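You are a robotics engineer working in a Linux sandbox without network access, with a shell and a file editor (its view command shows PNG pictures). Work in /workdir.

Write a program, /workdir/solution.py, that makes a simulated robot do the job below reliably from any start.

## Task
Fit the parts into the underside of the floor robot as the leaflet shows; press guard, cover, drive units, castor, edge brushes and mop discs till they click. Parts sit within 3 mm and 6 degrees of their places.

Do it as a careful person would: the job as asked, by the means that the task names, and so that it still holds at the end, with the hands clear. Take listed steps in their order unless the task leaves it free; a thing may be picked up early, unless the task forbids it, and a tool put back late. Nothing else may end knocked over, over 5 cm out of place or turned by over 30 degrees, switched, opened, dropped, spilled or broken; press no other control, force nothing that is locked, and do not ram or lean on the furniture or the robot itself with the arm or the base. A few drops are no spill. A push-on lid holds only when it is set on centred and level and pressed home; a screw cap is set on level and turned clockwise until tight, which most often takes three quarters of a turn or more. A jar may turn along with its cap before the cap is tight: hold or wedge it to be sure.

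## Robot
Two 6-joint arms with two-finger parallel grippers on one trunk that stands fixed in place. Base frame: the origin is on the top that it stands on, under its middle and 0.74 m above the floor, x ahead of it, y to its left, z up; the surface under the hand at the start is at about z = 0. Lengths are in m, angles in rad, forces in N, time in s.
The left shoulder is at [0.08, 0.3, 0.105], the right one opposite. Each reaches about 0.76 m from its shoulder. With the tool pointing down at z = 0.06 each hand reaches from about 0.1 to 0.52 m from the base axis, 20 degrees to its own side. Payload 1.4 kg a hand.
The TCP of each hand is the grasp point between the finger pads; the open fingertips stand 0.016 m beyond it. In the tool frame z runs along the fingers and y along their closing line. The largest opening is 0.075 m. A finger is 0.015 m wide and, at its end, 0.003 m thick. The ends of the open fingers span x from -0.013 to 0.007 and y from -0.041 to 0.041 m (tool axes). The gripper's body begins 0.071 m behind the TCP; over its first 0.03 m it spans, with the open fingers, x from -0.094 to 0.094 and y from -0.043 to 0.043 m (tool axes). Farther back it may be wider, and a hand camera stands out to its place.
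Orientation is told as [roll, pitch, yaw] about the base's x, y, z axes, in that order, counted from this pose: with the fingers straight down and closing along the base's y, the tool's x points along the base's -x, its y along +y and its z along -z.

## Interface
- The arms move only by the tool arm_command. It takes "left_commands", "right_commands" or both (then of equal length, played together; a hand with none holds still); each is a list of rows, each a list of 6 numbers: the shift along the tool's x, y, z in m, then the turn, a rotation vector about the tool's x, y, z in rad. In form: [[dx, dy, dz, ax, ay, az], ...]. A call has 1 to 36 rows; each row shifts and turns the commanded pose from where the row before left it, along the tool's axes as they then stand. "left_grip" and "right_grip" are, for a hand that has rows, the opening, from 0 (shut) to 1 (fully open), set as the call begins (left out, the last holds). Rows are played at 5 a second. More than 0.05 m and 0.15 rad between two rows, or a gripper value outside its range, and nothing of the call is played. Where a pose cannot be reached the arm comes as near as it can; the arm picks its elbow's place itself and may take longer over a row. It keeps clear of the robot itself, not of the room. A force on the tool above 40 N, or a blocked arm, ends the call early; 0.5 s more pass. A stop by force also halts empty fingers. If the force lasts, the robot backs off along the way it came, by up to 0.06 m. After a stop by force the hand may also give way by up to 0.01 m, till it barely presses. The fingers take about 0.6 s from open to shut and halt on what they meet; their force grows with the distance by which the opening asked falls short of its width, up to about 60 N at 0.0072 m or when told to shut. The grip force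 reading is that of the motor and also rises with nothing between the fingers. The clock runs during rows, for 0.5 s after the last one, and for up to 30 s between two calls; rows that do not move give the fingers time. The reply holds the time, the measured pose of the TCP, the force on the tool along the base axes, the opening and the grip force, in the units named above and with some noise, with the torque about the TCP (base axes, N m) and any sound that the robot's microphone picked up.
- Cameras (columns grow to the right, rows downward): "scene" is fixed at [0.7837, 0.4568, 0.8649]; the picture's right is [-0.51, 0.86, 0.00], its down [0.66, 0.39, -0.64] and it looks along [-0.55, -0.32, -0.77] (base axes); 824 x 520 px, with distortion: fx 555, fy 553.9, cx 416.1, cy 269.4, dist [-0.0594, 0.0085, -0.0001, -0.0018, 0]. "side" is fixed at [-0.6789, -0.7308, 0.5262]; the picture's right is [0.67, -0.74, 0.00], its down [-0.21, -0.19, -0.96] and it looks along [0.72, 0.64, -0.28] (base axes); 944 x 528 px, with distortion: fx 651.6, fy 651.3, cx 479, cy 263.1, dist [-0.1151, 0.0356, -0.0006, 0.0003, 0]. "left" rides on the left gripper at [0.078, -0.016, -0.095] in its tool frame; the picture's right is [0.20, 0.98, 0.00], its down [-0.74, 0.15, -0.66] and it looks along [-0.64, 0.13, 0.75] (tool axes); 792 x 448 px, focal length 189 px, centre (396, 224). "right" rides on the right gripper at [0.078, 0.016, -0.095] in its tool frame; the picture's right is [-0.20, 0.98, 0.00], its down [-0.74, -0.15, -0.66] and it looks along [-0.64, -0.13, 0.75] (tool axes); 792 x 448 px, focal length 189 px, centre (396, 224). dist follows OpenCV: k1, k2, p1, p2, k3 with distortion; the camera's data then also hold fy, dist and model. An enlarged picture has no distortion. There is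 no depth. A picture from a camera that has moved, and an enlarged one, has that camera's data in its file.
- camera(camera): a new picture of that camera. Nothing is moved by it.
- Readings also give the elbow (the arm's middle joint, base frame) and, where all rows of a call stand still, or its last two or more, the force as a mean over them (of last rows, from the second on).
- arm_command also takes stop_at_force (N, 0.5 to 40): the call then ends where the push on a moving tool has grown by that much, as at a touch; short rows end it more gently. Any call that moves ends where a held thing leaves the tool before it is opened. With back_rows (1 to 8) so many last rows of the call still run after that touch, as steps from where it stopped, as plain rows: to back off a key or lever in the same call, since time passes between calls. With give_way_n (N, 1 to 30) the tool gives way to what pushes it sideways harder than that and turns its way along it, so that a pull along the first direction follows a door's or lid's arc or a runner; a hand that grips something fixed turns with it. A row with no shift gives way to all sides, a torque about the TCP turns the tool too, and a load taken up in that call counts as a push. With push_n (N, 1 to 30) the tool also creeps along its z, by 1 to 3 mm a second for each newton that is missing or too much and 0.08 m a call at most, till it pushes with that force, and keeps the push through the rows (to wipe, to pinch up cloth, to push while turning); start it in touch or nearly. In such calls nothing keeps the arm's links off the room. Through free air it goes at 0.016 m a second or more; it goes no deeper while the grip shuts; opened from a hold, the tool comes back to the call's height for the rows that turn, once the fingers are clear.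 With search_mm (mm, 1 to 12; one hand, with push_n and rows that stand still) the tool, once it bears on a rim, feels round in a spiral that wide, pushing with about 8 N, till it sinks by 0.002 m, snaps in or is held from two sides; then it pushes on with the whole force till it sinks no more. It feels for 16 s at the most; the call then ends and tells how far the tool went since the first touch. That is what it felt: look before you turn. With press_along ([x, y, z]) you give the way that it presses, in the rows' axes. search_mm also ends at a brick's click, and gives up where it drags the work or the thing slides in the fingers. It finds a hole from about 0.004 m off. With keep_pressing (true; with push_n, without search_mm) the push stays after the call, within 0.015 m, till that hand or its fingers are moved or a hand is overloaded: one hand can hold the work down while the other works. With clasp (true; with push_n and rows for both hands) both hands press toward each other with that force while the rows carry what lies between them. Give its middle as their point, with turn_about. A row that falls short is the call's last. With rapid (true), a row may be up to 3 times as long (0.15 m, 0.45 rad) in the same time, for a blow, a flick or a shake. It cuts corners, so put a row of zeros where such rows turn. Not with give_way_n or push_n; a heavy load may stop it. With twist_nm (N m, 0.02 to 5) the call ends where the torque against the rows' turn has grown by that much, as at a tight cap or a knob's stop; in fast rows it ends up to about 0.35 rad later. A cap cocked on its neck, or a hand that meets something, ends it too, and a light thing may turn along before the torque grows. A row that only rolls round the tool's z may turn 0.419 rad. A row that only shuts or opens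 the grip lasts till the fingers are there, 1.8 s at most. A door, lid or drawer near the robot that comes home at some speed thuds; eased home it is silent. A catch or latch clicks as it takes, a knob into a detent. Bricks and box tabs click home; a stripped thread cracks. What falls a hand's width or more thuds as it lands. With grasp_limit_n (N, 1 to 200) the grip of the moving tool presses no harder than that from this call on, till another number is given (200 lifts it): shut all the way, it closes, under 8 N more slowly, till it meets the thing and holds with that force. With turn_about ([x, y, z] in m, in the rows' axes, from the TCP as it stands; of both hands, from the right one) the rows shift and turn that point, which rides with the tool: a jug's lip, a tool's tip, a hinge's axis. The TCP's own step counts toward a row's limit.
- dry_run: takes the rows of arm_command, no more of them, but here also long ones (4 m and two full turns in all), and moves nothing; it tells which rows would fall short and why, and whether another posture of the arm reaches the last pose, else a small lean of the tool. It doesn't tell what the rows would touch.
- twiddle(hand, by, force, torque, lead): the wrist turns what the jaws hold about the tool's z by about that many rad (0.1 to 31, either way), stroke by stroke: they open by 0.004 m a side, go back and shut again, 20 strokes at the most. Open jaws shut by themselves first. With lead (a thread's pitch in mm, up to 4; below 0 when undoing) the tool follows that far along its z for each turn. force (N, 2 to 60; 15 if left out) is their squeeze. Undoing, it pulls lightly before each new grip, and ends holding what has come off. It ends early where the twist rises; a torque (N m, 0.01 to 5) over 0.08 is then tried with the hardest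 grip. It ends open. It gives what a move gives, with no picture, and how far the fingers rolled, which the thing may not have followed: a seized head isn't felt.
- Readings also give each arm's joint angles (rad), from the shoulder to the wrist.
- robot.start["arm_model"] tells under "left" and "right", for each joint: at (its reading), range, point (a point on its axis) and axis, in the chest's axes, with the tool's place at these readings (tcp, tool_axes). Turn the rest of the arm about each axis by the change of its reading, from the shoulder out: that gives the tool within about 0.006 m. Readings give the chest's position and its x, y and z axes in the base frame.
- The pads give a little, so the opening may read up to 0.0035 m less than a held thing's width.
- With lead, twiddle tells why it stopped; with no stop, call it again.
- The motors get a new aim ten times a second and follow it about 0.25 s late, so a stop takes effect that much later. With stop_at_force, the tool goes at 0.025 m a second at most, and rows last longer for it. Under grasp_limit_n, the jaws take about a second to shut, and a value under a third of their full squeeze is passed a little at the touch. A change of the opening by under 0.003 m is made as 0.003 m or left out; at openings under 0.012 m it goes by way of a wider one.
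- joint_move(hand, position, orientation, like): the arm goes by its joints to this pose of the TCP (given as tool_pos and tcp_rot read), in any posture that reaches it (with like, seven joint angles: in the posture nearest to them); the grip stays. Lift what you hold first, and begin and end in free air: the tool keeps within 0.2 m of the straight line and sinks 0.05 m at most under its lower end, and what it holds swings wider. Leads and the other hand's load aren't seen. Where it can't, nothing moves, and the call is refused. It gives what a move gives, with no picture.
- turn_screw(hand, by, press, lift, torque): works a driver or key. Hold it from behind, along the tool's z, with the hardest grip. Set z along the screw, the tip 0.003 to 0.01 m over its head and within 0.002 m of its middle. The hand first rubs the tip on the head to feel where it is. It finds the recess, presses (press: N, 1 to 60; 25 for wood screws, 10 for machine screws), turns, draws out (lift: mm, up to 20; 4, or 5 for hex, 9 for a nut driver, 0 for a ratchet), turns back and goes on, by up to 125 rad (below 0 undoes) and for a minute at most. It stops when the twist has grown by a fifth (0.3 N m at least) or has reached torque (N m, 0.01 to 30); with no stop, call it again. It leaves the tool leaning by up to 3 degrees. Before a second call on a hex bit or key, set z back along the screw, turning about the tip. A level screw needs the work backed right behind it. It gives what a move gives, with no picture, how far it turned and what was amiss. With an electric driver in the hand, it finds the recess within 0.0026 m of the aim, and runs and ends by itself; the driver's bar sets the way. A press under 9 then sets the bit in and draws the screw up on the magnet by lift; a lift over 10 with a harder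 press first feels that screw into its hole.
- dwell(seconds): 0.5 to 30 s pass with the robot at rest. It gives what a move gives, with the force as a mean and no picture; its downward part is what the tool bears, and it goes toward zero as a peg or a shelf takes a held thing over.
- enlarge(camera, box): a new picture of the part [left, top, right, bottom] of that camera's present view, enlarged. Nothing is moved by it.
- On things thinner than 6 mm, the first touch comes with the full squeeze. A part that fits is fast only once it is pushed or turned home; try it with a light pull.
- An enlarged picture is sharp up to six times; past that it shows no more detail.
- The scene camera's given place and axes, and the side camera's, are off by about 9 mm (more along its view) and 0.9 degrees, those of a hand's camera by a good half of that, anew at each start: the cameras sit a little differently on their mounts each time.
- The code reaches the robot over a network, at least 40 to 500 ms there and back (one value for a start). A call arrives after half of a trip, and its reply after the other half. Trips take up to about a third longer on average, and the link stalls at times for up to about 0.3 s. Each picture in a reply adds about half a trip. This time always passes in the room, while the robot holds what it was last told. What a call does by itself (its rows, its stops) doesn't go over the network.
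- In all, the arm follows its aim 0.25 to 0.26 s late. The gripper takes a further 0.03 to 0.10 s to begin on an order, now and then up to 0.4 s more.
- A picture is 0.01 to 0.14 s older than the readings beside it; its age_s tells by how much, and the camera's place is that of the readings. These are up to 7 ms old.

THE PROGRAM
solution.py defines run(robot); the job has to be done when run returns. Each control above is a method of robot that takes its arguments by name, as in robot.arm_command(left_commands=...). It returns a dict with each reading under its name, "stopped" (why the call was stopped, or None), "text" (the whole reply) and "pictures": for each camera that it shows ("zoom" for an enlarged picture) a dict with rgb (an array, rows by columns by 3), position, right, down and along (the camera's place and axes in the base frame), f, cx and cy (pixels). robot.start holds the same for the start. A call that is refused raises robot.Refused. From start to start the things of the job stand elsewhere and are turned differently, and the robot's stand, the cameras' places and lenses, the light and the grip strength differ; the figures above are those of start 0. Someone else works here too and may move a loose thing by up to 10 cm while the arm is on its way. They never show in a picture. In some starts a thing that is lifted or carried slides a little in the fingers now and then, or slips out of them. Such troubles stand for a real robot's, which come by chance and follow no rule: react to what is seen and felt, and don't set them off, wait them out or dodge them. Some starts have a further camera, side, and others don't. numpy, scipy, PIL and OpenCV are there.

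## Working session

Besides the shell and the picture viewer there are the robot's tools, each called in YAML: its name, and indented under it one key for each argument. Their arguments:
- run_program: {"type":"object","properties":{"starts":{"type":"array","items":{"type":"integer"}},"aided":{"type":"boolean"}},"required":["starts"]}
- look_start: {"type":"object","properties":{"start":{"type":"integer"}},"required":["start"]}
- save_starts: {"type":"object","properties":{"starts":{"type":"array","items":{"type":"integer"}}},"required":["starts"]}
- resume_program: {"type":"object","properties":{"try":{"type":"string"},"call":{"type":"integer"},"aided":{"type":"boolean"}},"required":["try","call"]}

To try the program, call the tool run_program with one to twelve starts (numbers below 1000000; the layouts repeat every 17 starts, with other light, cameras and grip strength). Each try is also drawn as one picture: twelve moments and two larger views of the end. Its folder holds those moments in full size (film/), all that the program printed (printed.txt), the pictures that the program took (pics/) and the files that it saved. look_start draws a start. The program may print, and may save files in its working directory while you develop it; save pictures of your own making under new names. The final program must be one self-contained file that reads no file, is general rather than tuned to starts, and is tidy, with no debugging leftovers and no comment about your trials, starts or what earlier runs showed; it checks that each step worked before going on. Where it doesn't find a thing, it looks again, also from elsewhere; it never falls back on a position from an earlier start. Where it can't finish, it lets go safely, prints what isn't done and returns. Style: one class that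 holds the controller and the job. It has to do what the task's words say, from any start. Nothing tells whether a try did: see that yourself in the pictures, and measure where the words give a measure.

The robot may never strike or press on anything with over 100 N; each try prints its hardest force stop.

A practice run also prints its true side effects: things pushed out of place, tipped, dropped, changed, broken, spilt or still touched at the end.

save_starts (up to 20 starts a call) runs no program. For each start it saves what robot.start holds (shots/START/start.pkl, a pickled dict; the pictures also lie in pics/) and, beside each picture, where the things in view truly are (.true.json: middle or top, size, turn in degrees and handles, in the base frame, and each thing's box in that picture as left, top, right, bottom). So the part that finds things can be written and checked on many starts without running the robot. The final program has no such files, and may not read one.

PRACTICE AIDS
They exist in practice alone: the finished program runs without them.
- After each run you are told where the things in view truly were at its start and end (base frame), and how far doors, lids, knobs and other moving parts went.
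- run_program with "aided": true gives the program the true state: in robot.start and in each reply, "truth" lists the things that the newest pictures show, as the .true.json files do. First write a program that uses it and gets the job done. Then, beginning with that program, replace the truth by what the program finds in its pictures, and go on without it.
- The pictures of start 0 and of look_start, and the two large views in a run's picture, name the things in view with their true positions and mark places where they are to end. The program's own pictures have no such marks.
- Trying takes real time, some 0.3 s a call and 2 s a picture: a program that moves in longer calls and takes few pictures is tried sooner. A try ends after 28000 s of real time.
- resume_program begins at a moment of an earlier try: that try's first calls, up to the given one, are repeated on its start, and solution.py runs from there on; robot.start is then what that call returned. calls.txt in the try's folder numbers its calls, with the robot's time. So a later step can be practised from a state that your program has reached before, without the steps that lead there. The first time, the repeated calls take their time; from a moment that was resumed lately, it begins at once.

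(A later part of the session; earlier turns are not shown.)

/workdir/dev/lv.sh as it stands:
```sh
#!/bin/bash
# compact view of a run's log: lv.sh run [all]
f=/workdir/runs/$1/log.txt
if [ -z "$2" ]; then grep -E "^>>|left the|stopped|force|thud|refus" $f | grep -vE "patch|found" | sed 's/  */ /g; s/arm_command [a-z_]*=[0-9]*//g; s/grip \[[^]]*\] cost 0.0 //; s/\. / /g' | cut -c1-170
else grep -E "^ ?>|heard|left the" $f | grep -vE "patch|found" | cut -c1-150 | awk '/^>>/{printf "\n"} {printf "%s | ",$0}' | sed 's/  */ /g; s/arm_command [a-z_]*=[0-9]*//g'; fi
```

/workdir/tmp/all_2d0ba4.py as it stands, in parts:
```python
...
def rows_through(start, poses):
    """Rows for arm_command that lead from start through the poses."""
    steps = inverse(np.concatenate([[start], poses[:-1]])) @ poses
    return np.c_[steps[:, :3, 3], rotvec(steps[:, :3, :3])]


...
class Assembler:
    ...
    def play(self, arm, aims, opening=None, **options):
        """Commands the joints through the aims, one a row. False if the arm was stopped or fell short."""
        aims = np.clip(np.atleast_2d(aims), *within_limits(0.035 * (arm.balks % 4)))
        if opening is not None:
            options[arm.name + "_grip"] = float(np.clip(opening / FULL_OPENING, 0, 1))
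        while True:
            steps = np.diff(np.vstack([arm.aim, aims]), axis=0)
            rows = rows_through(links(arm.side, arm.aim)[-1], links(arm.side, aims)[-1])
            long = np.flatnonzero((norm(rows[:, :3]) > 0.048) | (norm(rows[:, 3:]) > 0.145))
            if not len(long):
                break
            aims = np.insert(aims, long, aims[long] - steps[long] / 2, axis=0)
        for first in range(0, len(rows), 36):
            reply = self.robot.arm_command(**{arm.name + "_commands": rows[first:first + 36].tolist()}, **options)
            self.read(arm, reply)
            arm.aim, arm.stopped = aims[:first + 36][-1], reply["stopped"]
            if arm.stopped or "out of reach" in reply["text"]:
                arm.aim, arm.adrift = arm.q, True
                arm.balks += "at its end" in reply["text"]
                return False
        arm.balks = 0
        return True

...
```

run_program:
  starts: [142,148,152,161,162,163,164,167,168]

```text
start 142: the program ran to its end; ended at 1710 s after 800 calls; force stops 0; side effects: none; picture: runs/028_start142/film.png
truly, at the start (base frame, m): floor robot middle [0.342, 0.193, 0.049], turned -90.0 degrees; brush roller middle [0.498, 0.512, 0.026], turned -58.0 degrees; battery pack middle [0.302, 0.43, 0.028], turned 77.0 degrees; dust box middle [0.33, -0.017, 0.029], turned -90.0 degrees; filter cassette middle [0.359, -0.139, 0.022], turned 104.0 degrees; roller guard middle [0.373, 0.463, 0.019], turned -90.0 degrees; battery cover middle [0.133, 0.429, 0.012], turned -26.0 degrees; drive unit middle [0.458, 0.013, 0.026], turned 58.0 degrees; edge brush middle [0.285, 0.523, 0.023], turned -90.0 degrees; mop disc middle [0.141, -0.033, 0.011], turned 106.0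 degrees; drive unit middle [0.485, -0.159, 0.026], turned -50.0 degrees; edge brush middle [0.15, 0.54, 0.013], turned 8.0 degrees; mop disc middle [0.165, -0.154, 0.019], turned -110.0 degrees; ball castor middle [0.298, -0.091, 0.026], turned 77.0 degrees
truly, at the end (base frame, m): floor robot middle [0.342, 0.193, 0.049], turned -90.0 degrees; brush roller middle [0.34, 0.193, 0.076], turned -90.0 degrees; battery pack middle [0.409, 0.193, 0.066], turned 90.0 degrees; dust box middle [0.262, 0.193, 0.067], turned -89.0 degrees; filter cassette middle [0.261, 0.193, 0.084], turned 91.0 degrees; roller guard middle [0.34, 0.193, 0.081], turned -90.0 degrees; battery cover middle [0.41, 0.193, 0.08], turned 90.0 degrees; drive unit middle [0.338, 0.085, 0.077], turned 90.0 degrees; edge brush middle [0.422, 0.116, 0.085], turned -152.0 degrees; mop disc middle [0.26, 0.123, 0.085], turned -135.0 degrees; drive unit middle [0.337, 0.301, 0.077], turned -90.0 degrees; edge brush middle [0.423, 0.285, 0.085], turned -168.0 degrees; mop disc middle [0.26, 0.261, 0.085], turned -23.0 degrees; ball castor middle [0.458, 0.193, 0.073], turned 94.0 degrees; floor robot board middle [0.334, 0.193, 0.006], turned -90.0 degrees
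All parts are fitted.
real 1135

start 148: the program ran to its end; ended at 1689 s after 794 calls; force stops 0; side effects: none; picture: runs/028_start148/film.png
truly, at the start (base frame, m): floor robot middle [0.343, -0.23, 0.049], turned -90.0 degrees; brush roller middle [0.481, 0.084, 0.027], turned -144.0 degrees; battery pack middle [0.3, -0.015, 0.028], turned -90.0 degrees; dust box middle [0.352, -0.446, 0.029], turned -92.0 degrees; filter cassette middle [0.355, -0.575, 0.022], turned -23.0 degrees; roller guard middle [0.375, 0.04, 0.019], turned -90.0 degrees; battery cover middle [0.082, -0.117, 0.006], turned 99.0 degrees; drive unit middle [0.451, -0.433, 0.026], turned 103.0 degrees; edge brush middle [0.287, 0.1, 0.023], turned -90.0 degrees; mop disc middle [0.14, -0.511, 0.011], turned 76.0 degrees; drive unit middle [0.435, -0.49, 0.039], turned -90.0 degrees; edge brush middle [0.146, 0.042, 0.013], turned -23.0 degrees; mop disc middle [0.23, -0.488, 0.023], turned -168.0 degrees; ball castor middle [0.493, -0.567, 0.026], turned -121.0 degrees
truly, at the end (base frame, m): floor robot middle [0.343, -0.23, 0.049], turned -90.0 degrees; brush roller middle [0.34, -0.23, 0.076], turned -90.0 degrees; battery pack middle [0.41, -0.23, 0.066], turned -90.0 degrees; dust box middle [0.263, -0.23, 0.067], turned 90.0 degrees; filter cassette middle [0.263, -0.23, 0.084], turned 90.0 degrees; roller guard middle [0.341, -0.23, 0.081], turned -90.0 degrees; battery cover middle [0.411, -0.23, 0.08], turned -90.0 degrees; drive unit middle [0.339, -0.122, 0.077], turned 90.0 degrees; edge brush middle [0.421, -0.14, 0.085], turned -137.0 degrees; mop disc middle [0.261, -0.161, 0.085], turned 150.0 degrees; drive unit middle [0.339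, -0.338, 0.077], turned -90.0 degrees; edge brush middle [0.424, -0.307, 0.085], turned -168.0 degrees; mop disc middle [0.261, -0.299, 0.085], turned -154.0 degrees; ball castor middle [0.459, -0.23, 0.073], turned 150.0 degrees; floor robot board middle [0.335, -0.23, 0.006], turned -90.0 degrees
Trying again: the right arm was stopped on its way.
All parts are fitted.
real 1109

start 152: the program ran to its end; ended at 1790 s after 898 calls; force stops 0; side effects: none; picture: runs/028_start152/film.png
truly, at the start (base frame, m): floor robot middle [0.343, -0.23, 0.049], turned -90.0 degrees; brush roller middle [0.5, 0.107, 0.026], turned 132.0 degrees; battery pack middle [0.303, 0.046, 0.028], turned -67.0 degrees; dust box middle [0.33, -0.44, 0.029], turned -90.0 degrees; filter cassette middle [0.351, -0.617, 0.022], turned 42.0 degrees; roller guard middle [0.375, 0.04, 0.019], turned -90.0 degrees; battery cover middle [0.143, -0.034, 0.013], turned 154.0 degrees; drive unit middle [0.456, -0.418, 0.026], turned 35.0 degrees; edge brush middle [0.292, 0.138, 0.023], turned -82.0 degrees; mop disc middle [0.139, -0.523, 0.011], turned -41.0 degrees; drive unit middle [0.444, -0.635, 0.023], turned -90.0 degrees; edge brush middle [0.205, 0.112, 0.023], turned 54.0 degrees; mop disc middle [0.253, -0.564, 0.023], turned 140.0 degrees; ball castor middle [0.385, -0.517, 0.026], turned 114.0 degrees; scrubbing disc middle [-0.013, -0.54, -0.212], turned -90.0 degrees; scrubbing disc middle [-0.013, -0.45, -0.212], turned -90.0 degrees
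truly, at the end (base frame, m): floor robot middle [0.343, -0.23, 0.049], turned -90.0 degrees; brush roller middle [0.341, -0.23, 0.076], turned -90.0 degrees; battery pack middle [0.411, -0.231, 0.066], turned -90.0 degrees; dust box middle [0.263, -0.231, 0.067], turned 90.0 degrees; filter cassette middle [0.262, -0.231, 0.084], turned 90.0 degrees; roller guard middle [0.341, -0.23, 0.081], turned -90.0 degrees; battery cover middle [0.411, -0.23, 0.08], turned 90.0 degrees; drive unit middle [0.339, -0.338, 0.077], turned -90.0 degrees; edge brush middle [0.433, -0.144, 0.085], turned 109.0 degrees; mop disc middle [0.261, -0.161, 0.085], turned 50.0 degrees; drive unit middle [0.339, -0.122, 0.077], turned -90.0 degrees; edge brush middle [0.433, -0.311, 0.085], turned 114.0 degrees; mop disc middle [0.261, -0.299, 0.085], turned -130.0 degrees; ball castor middle [0.459, -0.23, 0.073], turned -41.0 degrees; floor robot board middle [0.335, -0.23, 0.006], turned -90.0 degrees
truly, parts that move: teal card box right front ear turns from 90 (shut) to 0 (open) degrees: -0 at the start, -0 to -0 on the way, -0 at the end; teal card box right side turns from 90 (shut) to 0 (open) degrees: 0 at the start, 0 to 0 on the way, 0 at the end; teal card box right back ear turns from 90 (shut) to 0 (open) degrees: 0 at the start, 0 to 0 on the way, 0 at the end
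Trying again: the battery is not held as it should be.
Trying again: the right arm was stopped on its way.
All parts are fitted.
real 1190

start 161: the program ran to its end; ended at 1861 s after 764 calls; force stops 1, the hardest at 40 N; side effects: none; picture: runs/028_start161/film.png
truly, at the start (base frame, m): floor robot middle [0.343, -0.13, 0.049], turned -90.0 degrees; brush roller middle [0.486, 0.168, 0.027], turned 127.0 degrees; battery pack middle [0.297, 0.118, 0.028], turned -173.0 degrees; dust box middle [0.33, -0.34, 0.029], turned -90.0 degrees; filter cassette middle [0.338, -0.513, 0.022], turned -16.0 degrees; roller guard middle [0.383, 0.182, 0.019], turned 92.0 degrees; battery cover middle [0.166, 0.137, 0.016], turned 46.0 degrees; drive unit middle [0.42, -0.324, 0.026], turned -8.0 degrees; edge brush middle [0.302, 0.219, 0.023], turned 108.0 degrees; mop disc middle [0.235, -0.335, 0.023], turned -90.0 degrees; drive unit middle [0.336, -0.426, 0.026], turned -6.0 degrees; edge brush middle [0.144, -0.008, 0.013], turned -151.0 degrees; mop disc middle [0.187, -0.412, 0.023], turned 169.0 degrees; ball castor middle [0.452, -0.511, 0.026], turned 104.0 degrees; floor robot board middle [0.335, -0.13, 0.006], turned -90.0 degrees
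truly, at the end (base frame, m): floor robot middle [0.343, -0.13, 0.049], turned -90.0 degrees; brush roller middle [0.341, -0.13, 0.076], turned -90.0 degrees; battery pack middle [0.256, -0.468, 0.03], turned 107.0 degrees; dust box middle [0.33, -0.34, 0.029], turned -90.0 degrees; filter cassette middle [0.338, -0.513, 0.022], turned -16.0 degrees; roller guard middle [0.341, -0.13, 0.081], turned 90.0 degrees; battery cover middle [0.164, 0.138, 0.016], turned 47.0 degrees; drive unit middle [0.42, -0.324, 0.026], turned -10.0 degrees; edge brush middle [0.302, 0.219, 0.023], turned 109.0 degrees; mop disc middle [0.235, -0.335, 0.023], turned -90.0 degrees; drive unit middle [0.336, -0.426, 0.026], turned -8.0 degrees; edge brush middle [0.142, -0.008, 0.013], turned -151.0 degrees; mop disc middle [0.187, -0.412, 0.023], turned 169.0 degrees; ball castor middle [0.451, -0.509, 0.026], turned 114.0 degrees; floor robot board middle [0.335, -0.13, 0.006], turned -90.0 degrees
Trying again: the battery is not held as it should be.
Trying again: the battery is not held as it should be.
Trying again: the battery is not held as it should be.
Trying again: the battery is not held as it should be.
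Trying again: the battery is not held as it should be.
Trying again: the battery is not held as it should be.
Trying again: the battery is not held as it should be.
Trying again: the battery is not held as it should be.
Trying again: the battery is not held as it should be.
Stopping: the battery could not be fitted.
Not fitted: battery, battery cover, drive unit, drive unit, castor, dust box, filter, edge brush, edge brush, mop disc, mop disc.
real 1110

start 162: the program ran to its end; ended at 1512 s after 809 calls; force stops 0; side effects: none; picture: runs/028_start162/film.png
truly, at the start (base frame, m): floor robot middle [0.343, 0.17, 0.049], turned -90.0 degrees; brush roller middle [0.49, 0.524, 0.027], turned -22.0 degrees; battery pack middle [0.3, 0.385, 0.028], turned -90.0 degrees; dust box middle [0.33, -0.04, 0.029], turned -90.0 degrees; filter cassette middle [0.309, -0.198, 0.022], turned -85.0 degrees; roller guard middle [0.375, 0.44, 0.019], turned -90.0 degrees; battery cover middle [0.163, 0.4, 0.015], turned 68.0 degrees; drive unit middle [0.454, -0.052, 0.026], turned -101.0 degrees; edge brush middle [0.303, 0.558, 0.023], turned -96.0 degrees; mop disc middle [0.235, -0.035, 0.023], turned -90.0 degrees; drive unit middle [0.388, -0.09, 0.026], turned 177.0 degrees; edge brush middle [0.157, 0.571, 0.014], turned 174.0 degrees; mop disc middle [0.137, -0.031, 0.011], turned 176.0 degrees; ball castor middle [0.458, -0.168, 0.026], turned 176.0 degrees; teal card box right front ear middle [-0.027, 0.363, -0.103], turned to -0.0 degrees (shut 90.0, open 0.0)
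truly, at the end (base frame, m): floor robot middle [0.343, 0.17, 0.049], turned -90.0 degrees; brush roller middle [0.341, 0.17, 0.076], turned -90.0 degrees; battery pack middle [0.411, 0.17, 0.066], turned -90.0 degrees; dust box middle [0.263, 0.17, 0.067], turned -90.0 degrees; filter cassette middle [0.262, 0.17, 0.084], turned 90.0 degrees; roller guard middle [0.341, 0.17, 0.081], turned -90.0 degrees; battery cover middle [0.411, 0.17, 0.08], turned 90.0 degrees; drive unit middle [0.339, 0.062, 0.077], turned -90.0 degrees; edge brush middle [0.42, 0.091, 0.085], turned -126.0 degrees; mop disc middle [0.261, 0.239, 0.085], turned -63.0 degrees; drive unit middle [0.339, 0.278, 0.077], turned 90.0 degrees; edge brush middle [0.426, 0.246, 0.085], turned 4.0 degrees; mop disc middle [0.261, 0.101, 0.085], turned -80.0 degrees; ball castor middle [0.459, 0.17, 0.073], turned -20.0 degrees; floor robot board middle [0.335, 0.17, 0.006], turned -90.0 degrees
truly, parts that move: teal card box right front ear turns from 90 (shut) to 0 (open) degrees: -0 at the start, -0 to -0 on the way, -0 at the end; teal card box right lid wing turns from 90 (shut) to 0 (open) degrees: 0 at the start, 0 to 0 on the way, 0 at the end; teal card box right side turns from 90 (shut) to 0 (open) degrees: 0 at the start, 0 to 0 on the way, 0 at the end; teal card box right back ear turns from 90 (shut) to 0 (open) degrees: 0 at the start, 0 to 0 on the way, 0 at the end
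All parts are fitted.
real 1078

start 163: the program ran to its end; ended at 1676 s after 938 calls; force stops 0; side effects: none; picture: runs/028_start163/film.png
truly, at the start (base frame, m): floor robot middle [0.343, -0.23, 0.049], turned -90.0 degrees; brush roller middle [0.45, 0.04, 0.028], turned -90.0 degrees; battery pack middle [0.3, -0.015, 0.028], turned -90.0 degrees; dust box middle [0.33, -0.44, 0.029], turned -90.0 degrees; filter cassette middle [0.344, -0.591, 0.022], turned 16.0 degrees; roller guard middle [0.375, 0.04, 0.019], turned -90.0 degrees; battery cover middle [0.072, -0.111, 0.006], turned -47.0 degrees; drive unit middle [0.435, -0.42, 0.039], turned -90.0 degrees; edge brush middle [0.287, 0.1, 0.023], turned -90.0 degrees; mop disc middle [0.197, -0.445, 0.023], turned -150.0 degrees; drive unit middle [0.429, -0.634, 0.023], turned -90.0 degrees; edge brush middle [0.161, 0.095, 0.016], turned -26.0 degrees; mop disc middle [0.222, -0.544, 0.023], turned -36.0 degrees; ball castor middle [0.486, -0.549, 0.026], turned -127.0 degrees; floor robot board middle [0.335, -0.23, 0.006], turned -90.0 degrees
truly, at the end (base frame, m): floor robot middle [0.343, -0.23, 0.049], turned -90.0 degrees; brush roller middle [0.341, -0.23, 0.076], turned -90.0 degrees; battery pack middle [0.411, -0.231, 0.066], turned 90.0 degrees; dust box middle [0.262, -0.231, 0.067], turned 90.0 degrees; filter cassette middle [0.262, -0.231, 0.084], turned 90.0 degrees; roller guard middle [0.341, -0.23, 0.081], turned -90.0 degrees; battery cover middle [0.411, -0.23, 0.08], turned -90.0 degrees; drive unit middle [0.339, -0.338, 0.077], turned -89.0 degrees; edge brush middle [0.424, -0.307, 0.085], turned -165.0 degrees; mop disc middle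 [0.261, -0.299, 0.085], turned 139.0 degrees; drive unit middle [0.339, -0.122, 0.077], turned 90.0 degrees; edge brush middle [0.426, -0.138, 0.085], turned 178.0 degrees; mop disc middle [0.261, -0.161, 0.085], turned 109.0 degrees; ball castor middle [0.459, -0.23, 0.073], turned 139.0 degrees; floor robot board middle [0.335, -0.23, 0.006], turned -90.0 degrees
Trying again: the right arm was stopped on its way.
All parts are fitted.
real 1201

start 164: the program ran to its end; ended at 1527 s after 782 calls; force stops 0; side effects: none; picture: runs/028_start164/film.png
truly, at the start (base frame, m): floor robot middle [0.343, 0.17, 0.049], turned -90.0 degrees; brush roller middle [0.503, 0.521, 0.025], turned -61.0 degrees; battery pack middle [0.3, 0.385, 0.028], turned -90.0 degrees; dust box middle [0.337, -0.034, 0.029], turned -81.0 degrees; filter cassette middle [0.345, -0.126, 0.022], turned -52.0 degrees; roller guard middle [0.384, 0.447, 0.019], turned -96.0 degrees; battery cover middle [0.13, 0.066, 0.006], turned 81.0 degrees; drive unit middle [0.435, -0.02, 0.039], turned -90.0 degrees; edge brush middle [0.287, 0.5, 0.023], turned -90.0 degrees; mop disc middle [0.167, -0.031, 0.02], turned 116.0 degrees; drive unit middle [0.362, -0.232, 0.024], turned -90.0 degrees; edge brush middle [0.12, 0.46, 0.011], turned -125.0 degrees; mop disc middle [0.2, -0.146, 0.023], turned 126.0 degrees; ball castor middle [0.442, -0.1, 0.026], turned 127.0 degrees; floor robot board middle [0.335, 0.17, 0.006], turned -90.0 degrees; floor robot leaflet middle [0.609, 0.175, 0.133], turned -91.0 degrees
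truly, at the end (base frame, m): floor robot middle [0.343, 0.17, 0.049], turned -90.0 degrees; brush roller middle [0.34, 0.17, 0.076], turned -90.0 degrees; battery pack middle [0.41, 0.171, 0.066], turned -90.0 degrees; dust box middle [0.262, 0.17, 0.067], turned -90.0 degrees; filter cassette middle [0.262, 0.17, 0.084], turned -90.0 degrees; roller guard middle [0.341, 0.17, 0.081], turned -90.0 degrees; battery cover middle [0.411, 0.17, 0.08], turned -90.0 degrees; drive unit middle [0.339, 0.278, 0.077], turned -90.0 degrees; edge brush middle [0.422, 0.079, 0.085], turned -30.0 degrees; mop disc middle [0.261, 0.101, 0.085], turned -163.0 degrees; drive unit middle [0.339, 0.062, 0.077], turned -91.0 degrees; edge brush middle [0.431, 0.259, 0.085], turned 132.0 degrees; mop disc middle [0.261, 0.239, 0.085], turned -98.0 degrees; ball castor middle [0.459, 0.17, 0.073], turned -153.0 degrees; floor robot board middle [0.335, 0.17, 0.006], turned -90.0 degrees
All parts are fitted.
real 1045

start 167: the program ran to its end; ended at 1462 s after 809 calls; force stops 0; side effects: none; picture: runs/028_start167/film.png
truly, at the start (base frame, m): floor robot middle [0.343, 0.17, 0.049], turned -90.0 degrees; brush roller middle [0.45, 0.44, 0.028], turned -90.0 degrees; battery pack middle [0.296, 0.362, 0.028], turned -70.0 degrees; dust box middle [0.33, -0.04, 0.029], turned -90.0 degrees; filter cassette middle [0.43, -0.102, 0.022], turned -156.0 degrees; roller guard middle [0.379, 0.478, 0.019], turned -96.0 degrees; battery cover middle [0.183, 0.363, 0.018], turned -92.0 degrees; drive unit middle [0.435, -0.02, 0.039], turned -90.0 degrees; edge brush middle [0.285, 0.487, 0.023], turned -102.0 degrees; mop disc middle [0.132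, -0.025, 0.011], turned 175.0 degrees; drive unit middle [0.337, -0.231, 0.024], turned -90.0 degrees; edge brush middle [0.184, 0.485, 0.023], turned -146.0 degrees; mop disc middle [0.238, -0.1, 0.023], turned -11.0 degrees; ball castor middle [0.393, -0.188, 0.026], turned -110.0 degrees; floor robot board middle [0.335, 0.17, 0.006], turned -90.0 degrees; floor robot leaflet middle [0.605, 0.17, 0.133], turned -90.0 degrees
truly, at the end (base frame, m): floor robot middle [0.343, 0.17, 0.049], turned -90.0 degrees; brush roller middle [0.341, 0.17, 0.076], turned -90.0 degrees; battery pack middle [0.411, 0.171, 0.066], turned -90.0 degrees; dust box middle [0.263, 0.171, 0.067], turned -90.0 degrees; filter cassette middle [0.263, 0.17, 0.084], turned -90.0 degrees; roller guard middle [0.341, 0.17, 0.081], turned -90.0 degrees; battery cover middle [0.411, 0.17, 0.08], turned -90.0 degrees; drive unit middle [0.339, 0.278, 0.077], turned -90.0 degrees; edge brush middle [0.427, 0.094, 0.085], turned 170.0 degrees; mop disc middle [0.261, 0.101, 0.085], turned -168.0 degrees; drive unit middle [0.339, 0.062, 0.077], turned -90.0 degrees; edge brush middle [0.433, 0.251, 0.085], turned 67.0 degrees; mop disc middle [0.261, 0.239, 0.085], turned 112.0 degrees; ball castor middle [0.459, 0.17, 0.073], turned -162.0 degrees; floor robot board middle [0.335, 0.17, 0.006], turned -90.0 degrees
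Trying again: the battery cover does not go in.
All parts are fitted.
real 1067

start 168: the program ran to its end; ended at 1787 s after 807 calls; force stops 0; side effects: none; picture: runs/028_start168/film.png
truly, at the start (base frame, m): floor robot middle [0.338, 0.171, 0.049], turned -91.0 degrees; brush roller middle [0.447, 0.44, 0.028], turned -91.0 degrees; battery pack middle [0.297, 0.387, 0.028], turned -91.0 degrees; dust box middle [0.312, -0.04, 0.029], turned -100.0 degrees; filter cassette middle [0.392, -0.099, 0.022], turned -174.0 degrees; roller guard middle [0.372, 0.441, 0.019], turned -91.0 degrees; battery cover middle [0.152, 0.463, 0.014], turned -122.0 degrees; drive unit middle [0.458, -0.021, 0.026], turned 165.0 degrees; edge brush middle [0.284, 0.531, 0.023], turned -121.0 degrees; mop disc middle [0.152, -0.018, 0.018], turned -73.0 degrees; drive unit middle [0.333, -0.24, 0.018], turned -91.0 degrees; edge brush middle [0.141, 0.565, 0.013], turned -147.0 degrees; mop disc middle [0.152, -0.148, 0.018], turned 144.0 degrees; ball castor middle [0.474, -0.131, 0.026], turned -150.0 degrees; floor robot board middle [0.33, 0.171, 0.006], turned -91.0 degrees; floor robot leaflet middle [0.605, 0.17, 0.133], turned -90.0 degrees
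truly, at the end (base frame, m): floor robot middle [0.338, 0.171, 0.049], turned -91.0 degrees; brush roller middle [0.336, 0.171, 0.076], turned -91.0 degrees; battery pack middle [0.405, 0.171, 0.066], turned -91.0 degrees; dust box middle [0.257, 0.172, 0.067], turned -91.0 degrees; filter cassette middle [0.257, 0.172, 0.084], turned 89.0 degrees; roller guard middle [0.336, 0.171, 0.081], turned -91.0 degrees; battery cover middle [0.406, 0.171, 0.08], turned -91.0 degrees; drive unit middle [0.335, 0.279, 0.077], turned 89.0 degrees; edge brush middle [0.42, 0.079, 0.085], turned 2.0 degrees; mop disc middle [0.255, 0.103, 0.085], turned -26.0 degrees; drive unit middle [0.333, 0.063, 0.077], turned 89.0 degrees; edge brush middle [0.426, 0.248, 0.085], turned 34.0 degrees; mop disc middle [0.256, 0.241, 0.085], turned -137.0 degrees; ball castor middle [0.454, 0.17, 0.073], turned -73.0 degrees; floor robot board middle [0.33, 0.171, 0.006], turned -91.0 degrees
All parts are fitted.
real 1226
```

```bash
cd /workdir; dev/lv.sh 028_start161 | head -12 | cut -c1-220; for s in 148 152 163; do dev/lv.sh 028_start$s | grep -B2 -A2 -E "TROUBLE" | cut -c1-200; echo; done; grep -h -A3 "left the tool" runs/028*/log.txt | grep -i thud | cut -c1-100
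```

```text
>> 245 brush roller left total 2.7 from [487 162 2.] tilt 1 to [270 40 12.] tilt 0
>> 268 brush roller right total 1.1 from [270 40 12.] tilt 0 to seat
>> 304 roller guard left grip [-50 0 4 0 0 180.] cost 7.7 total 22.9 from [385 173 3.] tilt 3 to [270 360 0.] tilt 0
>> 327 roller guard left total 2.5 from [270 360 0.] tilt 0 to seat
>> 372 battery right total 1.5 from [299 111 12.] tilt 0 to seat
>> 378 battery right total 1.7 from [264 87 15.] tilt 11 to seat
458  z 115.4 F [0.3, 0.9, 1.0] op 0.0147 0.2 stopped in row 3 (right hand): the force on the tool passed its limit at 40 N (the readings are from after the stop); the com
>> 479 battery right total 1.8 from [ 417 -138 68.] tilt 17 to seat
>> 483 battery right grip [ -0 4 0 -16 16 89.] cost 3.3 total 9.2 from [ 421 -137 69.] tilt 39 to [ 240 -480 12.] tilt 0
>> 513 battery right total 1.2 from [ 240 -480 12.] tilt 0 to seat
>> 530 TROUBLE the battery is not held as it should be
>> 553 battery right total 1.3 from [ 242 -478 12.] tilt 0 to seat
>> 429 drive unit right total 1.1 from [240 -40 12.] tilt 0 to seat
450  z 134.5 F [0.3, -0.2, -2.5] op 0.0 45.0 stopped in row 5 (right hand): the held thing left the tool; the commanded pose is now the measured one 
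>> 450 TROUBLE the right arm was stopped on its way
>> 463 drive unit right total 3.1 from [241 -47 12.] tilt 0 to seat
>> 507 castor right grip [ 0 10 -15 -120 -0 -0.] cost 2.0 total 9.5 from [ 469 -562 28.] tilt 93 to [120 -63 14.] tilt 90

>> 215 battery right total 1.4 from [301 42 12.] tilt 0 to seat
230  z 86.0 F [-0.9, -0.9, 0.2] op 0.0 44.7 stopped in row 8 (right hand): the held thing left the tool; the commanded pose is now the measured one 
>> 230 TROUBLE the battery is not held as it should be
>> 246 battery right total 1.3 from [307 46 12.] tilt 0 to seat
>> 276 battery cover right total 1.2 from [148 -38 11.] tilt 14 to seat
>> 326 drive unit right total 5.9 from [ 442 -437 26.] tilt 90 to [266 -0 26.] tilt 90
341  z 139.2 F [1.1, -0.7, -0.8] op 0.033 0.1 stopped in row 7 (right hand): the held thing left the tool; the commanded pose is now the measured one 
>> 341 TROUBLE the right arm was stopped on its way
>> 358 drive unit right total 5.8 from [ 427 -422 26.] tilt 90 to [253 -17 26.] tilt 90
>> 363 drive unit right total 5.7 from [ 427 -478 26.] tilt 90 to [ 143 -107 14.] tilt 90

>> 834 mop disc right total 1.1 from [ 249 -557 12.] tilt 0 to seat
852  z 124.3 F [-0.7, -0.6, -0.6] op 0.0142 0.0 stopped in row 8 (right hand): the held thing left the tool; the commanded pose is now the measured one 
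>> 852 TROUBLE the right arm was stopped on its way
>> 864 mop disc right total 1.1 from [ 289 -545 12.] tilt 0 to seat
>> 897 mop disc right total 1.1 from [ 220 -460 12.] tilt 1 to seat
```

```bash
cd /workdir; R=runs/028_start161; sed -n '/^>> 372/,/^>> 513/p' $R/log.txt | grep -vE "^[0-9]+ enlarge|patch|checkpoint" | sed 's/arm_command //; s/_commands//; s/  */ /g' | cut -c1-130 | awk '/=3 z/{n++; next} {if(n) printf "(%d settles) ",n; n=0; print}' | head -120; grep -E "^>>" $R/log.txt | head -24 | cut -c1-200
```

```text
>> 372 battery right grip [ -3. 0. 1. 0. -20. 0.] cost 0.0 total 1.5 from [299. 111. 12.] tilt 0 to seat
373 left=36 z 270.2 F [0.9, 0.1, 1.7] op 0.0568 0.1 
374 right=36 z 99.5 F [-0.9, -3.0, -1.4] op 0.0382 0.1 
375 right=1 z 100.2 F [-1.7, -4.2, -2.1] op 0.0382 0.1 
376 right=4 right_grip=0.707 z 100.2 F [-0.6, -3.0, 0.1] op 0.0531 0.0 
 part q 0.17 c 0.37 e 0.28 s 0.22 n 138 [ -7.5 -12.2 5.7 0.5 0.6 4.3]
 part q 0.53 c 0.56 e 0.71 s 0.63 n 138 [-35. -21.7 0.3 -11. 0.9 4.1]
>> 378 battery right grip [ 3. 0. 1. 0. 20. 0.] cost 0.0 total 1.7 from [264. 87. 15.] tilt 11 to seat
379 right=36 z 118.1 F [0.1, 3.1, 1.1] op 0.0531 0.0 
380 right=5 z 118.1 F [0.4, 3.0, 0.8] op 0.0531 0.1 
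(1 settles)  part q 0.53 c 0.41 e 0.82 s 0.71 n 138 [-9.3 -0.8 3.6 -2.8 3.4 0.7]
383 right=5 z 78.0 F [0.0, -0.1, 0.8] op 0.0531 0.1 
(4 settles)  part q 0.53 c 0.44 e 0.80 s 0.68 n 138 [ 1.2 -1.2 0.4 -0.5 -0. -0.2]
389 right=6 z 58.3 F [-0.5, -0.4, 0.6] op 0.0531 0.1 
(1 settles) 391 right=4 grasp_limit_n=45.0 right_grip=0.0 z 58.8 F [-1.1, -3.1, 1.3] op 0.0386 39.8 
392 right=10 z 97.3 F [0.8, -1.5, -3.2] op 0.0386 39.3 
 part q 0.49 c 0.37 e 0.80 s 0.64 n 101 [ 0.6 -2.5 -0.2 -1.1 0.7 -0.3]
394 right=36 z 205.2 F [2.4, 2.3, 0.6] op 0.0386 38.8 
395 right=2 z 205.5 F [2.5, 2.1, -1.3] op 0.0386 38.8 
396 right=32 z 124.3 F [2.2, 0.6, -1.3] op 0.0386 38.7 
 part q 0.48 c 0.36 e 0.79 s 0.70 n 101 [ 0. 0.8 1. -0.7 -1.8 1.9]
 deck q 0.71 c 0.65 e 0.89 s 0.84 n 400 [ 1.2 -0.5 1.5 0.7 -0.1 0. ]
 > 398 miss [ 4.5 -0.3 -8.6 2.2 0.5 -2.4]
399 right=4 z 111.3 F [0.9, -0.7, 2.8] op 0.0386 38.9 
(4 settles)  part q 0.52 c 0.39 e 0.82 s 0.72 n 102 [-0.2 0.1 -0.9 -0. -1.3 -0.1]
 deck q 0.70 c 0.63 e 0.88 s 0.86 n 400 [ 1.1 0.1 0.6 0.6 -0.2 0.1]
 > 405 miss [ 4.4 -1.7 3.2 -0.5 0.5 0.3]
(5 settles)  part q 0.48 c 0.40 e 0.77 s 0.71 n 80 [-0.2 0.1 -0.8 1.3 -0.6 -0.4]
 deck q 0.69 c 0.63 e 0.87 s 0.84 n 400 [ 1. 0.5 0.8 0.7 -0.2 0.2]
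 > 412 miss [ 0.9 0.1 1.3 -0.8 0.3 0.4]
413 right=5 z 112.1 F [-2.6, -2.0, 1.0] op 0.0386 38.3 
 > 413 dipped [-2.9 -0.1 -1.2 0.8 0.1 -0.3]
(3 settles) 417 right=5 z 117.9 F [-2.2, -1.0, -2.0] op 0.0384 38.6 
 part q 0.51 c 0.41 e 0.81 s 0.70 n 103 [ 0. 0.1 0. -1.4 0. 0.1]
 deck q 0.70 c 0.62 e 0.89 s 0.86 n 400 [-0. 1.4 0.6 0.6 0. 0.4]
 > 419 miss [ 2. 5. -1.8 2.2 -0.1 0.2]
(5 settles)  part q 0.52 c 0.42 e 0.80 s 0.70 n 80 [-0. 0.2 0. 0.7 0.2 -0.6]
 deck q 0.69 c 0.63 e 0.87 s 0.84 n 400 [ 1.2 1.3 1.4 0.8 -0.3 0.1]
 > 426 miss [ 3.3 0.7 2.8 0.2 -0.8 0.5]
(5 settles)  part q 0.53 c 0.43 e 0.81 s 0.72 n 103 [-0.1 -0.1 -0.4 -0.8 -0.3 0.1]
 deck q 0.70 c 0.64 e 0.88 s 0.83 n 400 [ 1. 0.4 1.1 0.6 -0.1 0.1]
 > 433 miss [ 2.3 0.8 2.7 1. -0.1 0. ]
(4 settles)  part q 0.52 c 0.42 e 0.81 s 0.72 n 80 [-0.1 -0.2 -0.2 0.4 -0. -0.2]
 deck q 0.69 c 0.62 e 0.87 s 0.82 n 400 [ 1.3 0.2 1. 0.7 -0.2 0. ]
 > 439 miss [ 0.3 -0.3 0.6 0.2 0.4 0.3]
440 right=5 z 113.4 F [-1.1, -1.3, 0.1] op 0.0384 37.3 
 > 440 dipped [-1.4 0.5 -0.6 -0.2 0.1 -0.3]
(2 settles) 443 right=7 z 106.7 F [1.7, -2.7, 9.2] op 0.0384 36.4 
 > 443 down [-4.5 1.9 9.7 1.8 0.6 -0.5]
(1 settles) 445 right=4 right_grip=0.632 z 107.8 F [-0.2, 0.2, 0.1] op 0.0474 0.0 
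446 right=10 z 149.3 F [-1.5, 0.5, -1.5] op 0.0474 0.0 
 deck q 0.69 c 0.63 e 0.86 s 0.81 n 400 [ 0.3 0.7 0.5 0.7 -0.1 0.2]
 part q 0.53 c 0.72 e 0.62 s 0.57 n 78 [-5.2 0.3 2.2 -0.1 -0.7 0. ]
 part q 0.58 c 0.73 e 0.68 s 0.69 n 83 [ -1.2 -0.1 -10.7 0.6 -6.2 -0.4]
 > 449 seated [-1.2 0.1 13.3 0.6 -6.2 -0.3]
450 right=6 z 128.4 F [2.7, 0.2, 0.4] op 0.0474 0.0 
451 right=4 right_grip=0.2 z 128.0 F [3.2, -1.0, 1.4] op 0.0154 0.1 
 deck q 0.66 c 0.61 e 0.84 s 0.80 n 400 [ 0.6 1.8 1.4 0.6 -0.1 0.4]
(3 settles) 456 right=5 z 113.9 F [-2.2, -0.9, 2.9] op 0.0154 0.2 
(3 settles) 460 right=8 z 152.2 F [-2.2, -1.5, -1.6] op 0.0147 0.1 stops so far: 1, the hardest at 40 N
461 right=4 right_grip=1.0 z 152.7 F [-2.5, -0.5, -1.8] op 0.075 0.1 stops so far: 1, the hardest at 40 N
 deck q 0.67 c 0.64 e 0.83 s 0.80 n 400 [-0.3 1.7 0.4 0.6 0.1 0.3]
 part q 0.46 c 0.72 e 0.54 s 0.53 n 79 [-5.6 -0.1 0.6 0. -0.6 0.1]
 part q 0.54 c 0.71 e 0.64 s 0.62 n 124 [ 1. 1.1 -5.3 -2.3 -18.6 0.3]
 > 464 seated [ 1. 1.2 18.7 -2.5 -18.6 0.5]
465 joint_move hand=right z 153.1 F [-0.5, 0.2, -0.2] op 0.075 0.1 stops so far: 1, the hardest at 40 N
(1 settles) 467 right=4 right_grip=0.2 z 127.7 F [2.9, -0.5, 0.8] op 0.015 0.1 stops so far: 1, the hardest at 40 N
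 deck q 0.69 c 0.63 e 0.87 s 0.84 n 400 [ 0.3 1.7 1.3 0.6 -0.1 0.4]
469 right=4 z 128.8 F [1.7, 1.5, 0.5] op 0.015 0.0 stops so far: 1, the hardest at 40 N
(1 settles) 471 right=5 z 113.1 F [-3.6, -2.2, 4.8] op 0.0152 0.8 stops so far: 1, the hardest at 40 N
(3 settles) 475 right=8 z 150.3 F [-2.1, -0.1, -0.9] op 0.015 0.1 stops so far: 1, the hardest at 40 N
476 right=4 right_grip=1.0 z 150.3 F [-1.9, -0.6, -0.5] op 0.0745 0.1 stops so far: 1, the hardest at 40 N
 deck q 0.71 c 0.65 e 0.88 s 0.83 n 400 [0.8 0.3 0.6 0.8 0. 0.2]
 part q 0.41 c 0.73 e 0.48 s 0.49 n 82 [-5.1 0.3 2. -0.2 -1.2 0. ]
 part q 0.53 c 0.73 e 0.62 s 0.60 n 116 [ 0.9 1.4 -7.2 -3. -17.2 0.6]
 > 479 seated [ 0.9 1.6 16.8 -3.1 -17.1 0.8]
>> 479 battery right grip [ 2. 0. 1. 0. 10. 0.] cost 0.0 total 1.8 from [ 417. -138. 68.] tilt 17 to seat
480 right=7 z 144.7 F [3.1, 1.2, -0.2] op 0.0745 0.0 stops so far: 1, the hardest at 40 N
481 right=4 right_grip=0.6 z 144.5 F [2.4, 0.9, 1.0] op 0.0453 0.0 stops so far: 1, the hardest at 40 N
 part q 0.56 c 0.71 e 0.67 s 0.56 n 121 [ -1.5 0.7 0.4 2.7 -17.8 0.3]
 part q 0.61 c 0.69 e 0.73 s 0.67 n 119 [ -1.4 0.2 -1.7 3.3 -21.6 0.3]
>> 483 battery right grip [ -0. 4. 0. -16. 16. 89.] cost 3.3 total 9.2 from [ 421. -137. 69.] tilt 39 to [ 240. -480. 12.] tilt 0
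484 right=21 z 148.9 F [-2.8, -1.9, -0.8] op 0.0453 0.0 stops so far: 1, the hardest at 40 N
485 right=4 right_grip=1.0 z 149.1 F [-1.2, -0.8, -1.2] op 0.075 0.0 stops so far: 1, the hardest at 40 N
 part q 0.58 c 0.80 e 0.65 s 0.47 n 70 [-3.6 -1.1 -3. 1.4 0.8 -4.1]
 part q 0.60 c 0.79 e 0.67 s 0.53 n 115 [-1.5 -0.7 1.4 -2.3 -8.8 -1. ]
 twin q 0.60 c 0.79 e 0.67 s 0.64 n 70 [ 1.5 -0.1 -1.3 0. -0.5 -0. ]
488 right=6 z 124.4 F [1.4, 1.0, 0.4] op 0.075 0.1 stops so far: 1, the hardest at 40 N
(5 settles)  part q 0.60 c 0.68 e 0.73 s 0.50 n 75 [ 0.4 -0.6 -0.4 0.1 1. -1.1]
(2 settles)  part q 0.62 c 0.69 e 0.74 s 0.59 n 76 [-0. -0.3 -0.2 0.8 0.8 0.3]
498 right=7 z 103.5 F [-0.6, 0.3, 1.1] op 0.075 0.1 stops so far: 1, the hardest at 40 N
(2 settles) 501 right=4 grasp_limit_n=45.0 right_grip=0.0 z 102.3 F [0.7, -0.1, 0.5] op 0.0706 40.4 stops so far: 1, the hardest at 40 N
502 right=10 z 141.5 F [-1.2, -1.6, -3.4] op 0.0706 40.1 stops so far: 1, the hardest at 40 N
 part q 0.62 c 0.67 e 0.75 s 0.58 n 107 [ 1.4 1.1 0.9 -0.1 -1.6 0.4]
504 right=15 z 225.7 F [2.9, 1.0, 0.8] op 0.0706 40.5 stops so far: 1, the hardest at 40 N
505 right=32 z 67.2 F [0.2, -0.7, -0.3] op 0.0706 40.4 stops so far: 1, the hardest at 40 N
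 part q 0.54 c 0.63 e 0.67 s 0.55 n 108 [ 0.2 -0. 0.8 -0.2 -0. 0.1]
 part q 0.61 c 0.70 e 0.73 s 0.61 n 105 [-0.7 -0.8 -9.8 -1.4 2.4 -0.3]
508 right=4 z 53.0 F [0.6, -0.1, -0.4] op 0.0706 39.8 stops so far: 1, the hardest at 40 N
(2 settles) 511 right=5 z 51.9 F [0.1, 1.3, -0.8] op 0.0706 40.2 stops so far: 1, the hardest at 40 N
512 right=4 right_grip=1.0 z 52.0 F [-0.1, 0.8, -0.3] op 0.075 0.0 stops so far: 1, the hardest at 40 N
513 right=10 z 98.8 F [-0.7, 0.1, -2.3] op 0.075 0.1 stops so far: 1, the hardest at 40 N
>> 513 battery right grip [ 2. 0. 1. 0. 10. 0.] cost 0.0 total 1.2 from [ 240. -480. 12.] tilt 0 to seat
>> 71 patch 0 [0.34 0.22 0.  ] 2 [('roller gu', 0.74), ('edge brus', 0.66), ('drive uni', 0.43), ('battery', 0.37)]
>> 76 patch 1 [ 0.32 -0.5   0.  ] 2 [('roller gu', 0.74), ('mop disc', 0.71), ('drive uni', 0.71), ('filter', 0.69), ('castor', 0.68), ('edge brus', 0.66), ('drive uni', 0.43), ('battery', 0.37)]
>> 81 patch 2 [ 0.33 -0.26  0.  ] 2 [('roller gu', 0.74), ('mop disc', 0.74), ('mop disc', 0.71), ('drive uni', 0.71), ('filter', 0.69), ('drive uni', 0.69), ('castor', 0.68), ('edge brus', 0.66), ('d
>> 86 patch 3 [ 0.33 -0.02  0.  ] 2 [('roller gu', 0.74), ('mop disc', 0.74), ('mop disc', 0.71), ('drive uni', 0.71), ('battery', 0.7), ('filter', 0.69), ('drive uni', 0.69), ('castor', 0.68), ('edge
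>> 90 patch 4 [0.12 0.22 0.  ] 2 [('roller gu', 0.74), ('mop disc', 0.74), ('mop disc', 0.71), ('drive uni', 0.71), ('battery', 0.7), ('filter', 0.69), ('drive uni', 0.69), ('castor', 0.68), ('edge br
>> 95 patch 5 [ 0.1 -0.5  0. ] 2 [('roller gu', 0.74), ('mop disc', 0.74), ('mop disc', 0.71), ('drive uni', 0.71), ('battery', 0.7), ('filter', 0.69), ('drive uni', 0.69), ('castor', 0.68), ('edge br
>> 100 patch 6 [ 0.11 -0.26  0.  ] 2 [('roller gu', 0.74), ('mop disc', 0.74), ('mop disc', 0.71), ('drive uni', 0.71), ('battery', 0.7), ('filter', 0.69), ('drive uni', 0.69), ('castor', 0.68), ('edg
>> 105 patch 7 [ 0.11 -0.02  0.  ] 2 [('roller gu', 0.74), ('mop disc', 0.74), ('mop disc', 0.71), ('drive uni', 0.71), ('battery', 0.7), ('filter', 0.69), ('drive uni', 0.69), ('castor', 0.68), ('edg
>> 110 patch 8 [0.56 0.22 0.  ] 2 [('roller gu', 0.74), ('mop disc', 0.74), ('mop disc', 0.71), ('drive uni', 0.71), ('battery', 0.7), ('filter', 0.69), ('drive uni', 0.69), ('castor', 0.68), ('edge b
>> 125 patch 9 [ 0.54 -0.5   0.  ] 2 [('roller gu', 0.74), ('mop disc', 0.74), ('mop disc', 0.71), ('drive uni', 0.71), ('battery', 0.7), ('filter', 0.69), ('drive uni', 0.69), ('castor', 0.68), ('edg
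>> 130 patch 10 [ 0.55 -0.26  0.  ] 2 [('roller gu', 0.74), ('mop disc', 0.74), ('mop disc', 0.71), ('drive uni', 0.71), ('battery', 0.7), ('filter', 0.69), ('drive uni', 0.69), ('castor', 0.68), ('ed
>> 137 patch 11 [ 0.55 -0.02  0.  ] 2 [('roller gu', 0.74), ('mop disc', 0.74), ('mop disc', 0.71), ('drive uni', 0.71), ('battery', 0.7), ('filter', 0.69), ('drive uni', 0.69), ('castor', 0.68), ('ed
>> 143 patch 12 [0.34 0.46 0.  ] 2 [('roller gu', 0.74), ('mop disc', 0.74), ('mop disc', 0.71), ('drive uni', 0.71), ('battery', 0.7), ('filter', 0.69), ('drive uni', 0.69), ('castor', 0.68), ('edge 
>> 148 patch 13 [ 0.32 -0.74  0.  ] 2 [('roller gu', 0.74), ('mop disc', 0.74), ('mop disc', 0.71), ('drive uni', 0.71), ('battery', 0.7), ('filter', 0.69), ('drive uni', 0.69), ('castor', 0.68), ('ed
>> 154 patch 14 [ 0.1  -0.74  0.  ] 2 [('roller gu', 0.74), ('mop disc', 0.74), ('mop disc', 0.71), ('drive uni', 0.71), ('battery', 0.7), ('filter', 0.69), ('drive uni', 0.69), ('castor', 0.68), ('ed
>> 160 patch 15 [0.12 0.46 0.  ] 2 [('roller gu', 0.74), ('mop disc', 0.74), ('mop disc', 0.71), ('drive uni', 0.71), ('battery', 0.7), ('filter', 0.69), ('drive uni', 0.69), ('castor', 0.68), ('edge 
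>> 169 patch 16 [-0.12 -0.49  0.  ] 2 [('roller gu', 0.74), ('mop disc', 0.74), ('mop disc', 0.71), ('drive uni', 0.71), ('battery', 0.7), ('filter', 0.69), ('drive uni', 0.69), ('castor', 0.68), ('ed
>> 174 patch 17 [-0.1   0.23  0.  ] 2 [('roller gu', 0.74), ('mop disc', 0.74), ('mop disc', 0.71), ('drive uni', 0.71), ('battery', 0.7), ('filter', 0.69), ('drive uni', 0.69), ('castor', 0.68), ('ed
>> 180 patch 18 [-0.11 -0.25  0.  ] 2 [('roller gu', 0.74), ('mop disc', 0.74), ('mop disc', 0.71), ('drive uni', 0.71), ('battery', 0.7), ('filter', 0.69), ('drive uni', 0.69), ('castor', 0.68), ('ed
>> 186 patch 19 [-0.11 -0.01  0.  ] 2 [('roller gu', 0.74), ('mop disc', 0.74), ('mop disc', 0.71), ('drive uni', 0.71), ('battery', 0.7), ('filter', 0.69), ('drive uni', 0.69), ('castor', 0.68), ('ed
>> 193 patch 20 [0.56 0.46 0.  ] 2 [('roller gu', 0.74), ('mop disc', 0.74), ('mop disc', 0.71), ('drive uni', 0.71), ('battery', 0.7), ('filter', 0.69), ('drive uni', 0.69), ('castor', 0.68), ('edge 
>> 199 patch 21 [ 0.54 -0.74  0.  ] 2 [('roller gu', 0.74), ('mop disc', 0.74), ('mop disc', 0.71), ('drive uni', 0.71), ('battery', 0.7), ('filter', 0.69), ('drive uni', 0.69), ('castor', 0.68), ('ed
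>> 206 patch 22 [-0.1   0.47  0.  ] 2 [('roller gu', 0.74), ('mop disc', 0.74), ('mop disc', 0.71), ('drive uni', 0.71), ('battery', 0.7), ('filter', 0.69), ('drive uni', 0.69), ('castor', 0.68), ('ed
>> 212 patch 23 [-0.12 -0.73  0.  ] 2 [('roller gu', 0.74), ('mop disc', 0.74), ('mop disc', 0.71), ('drive uni', 0.71), ('battery', 0.7), ('filter', 0.69), ('drive uni', 0.69), ('castor', 0.68), ('ed
```

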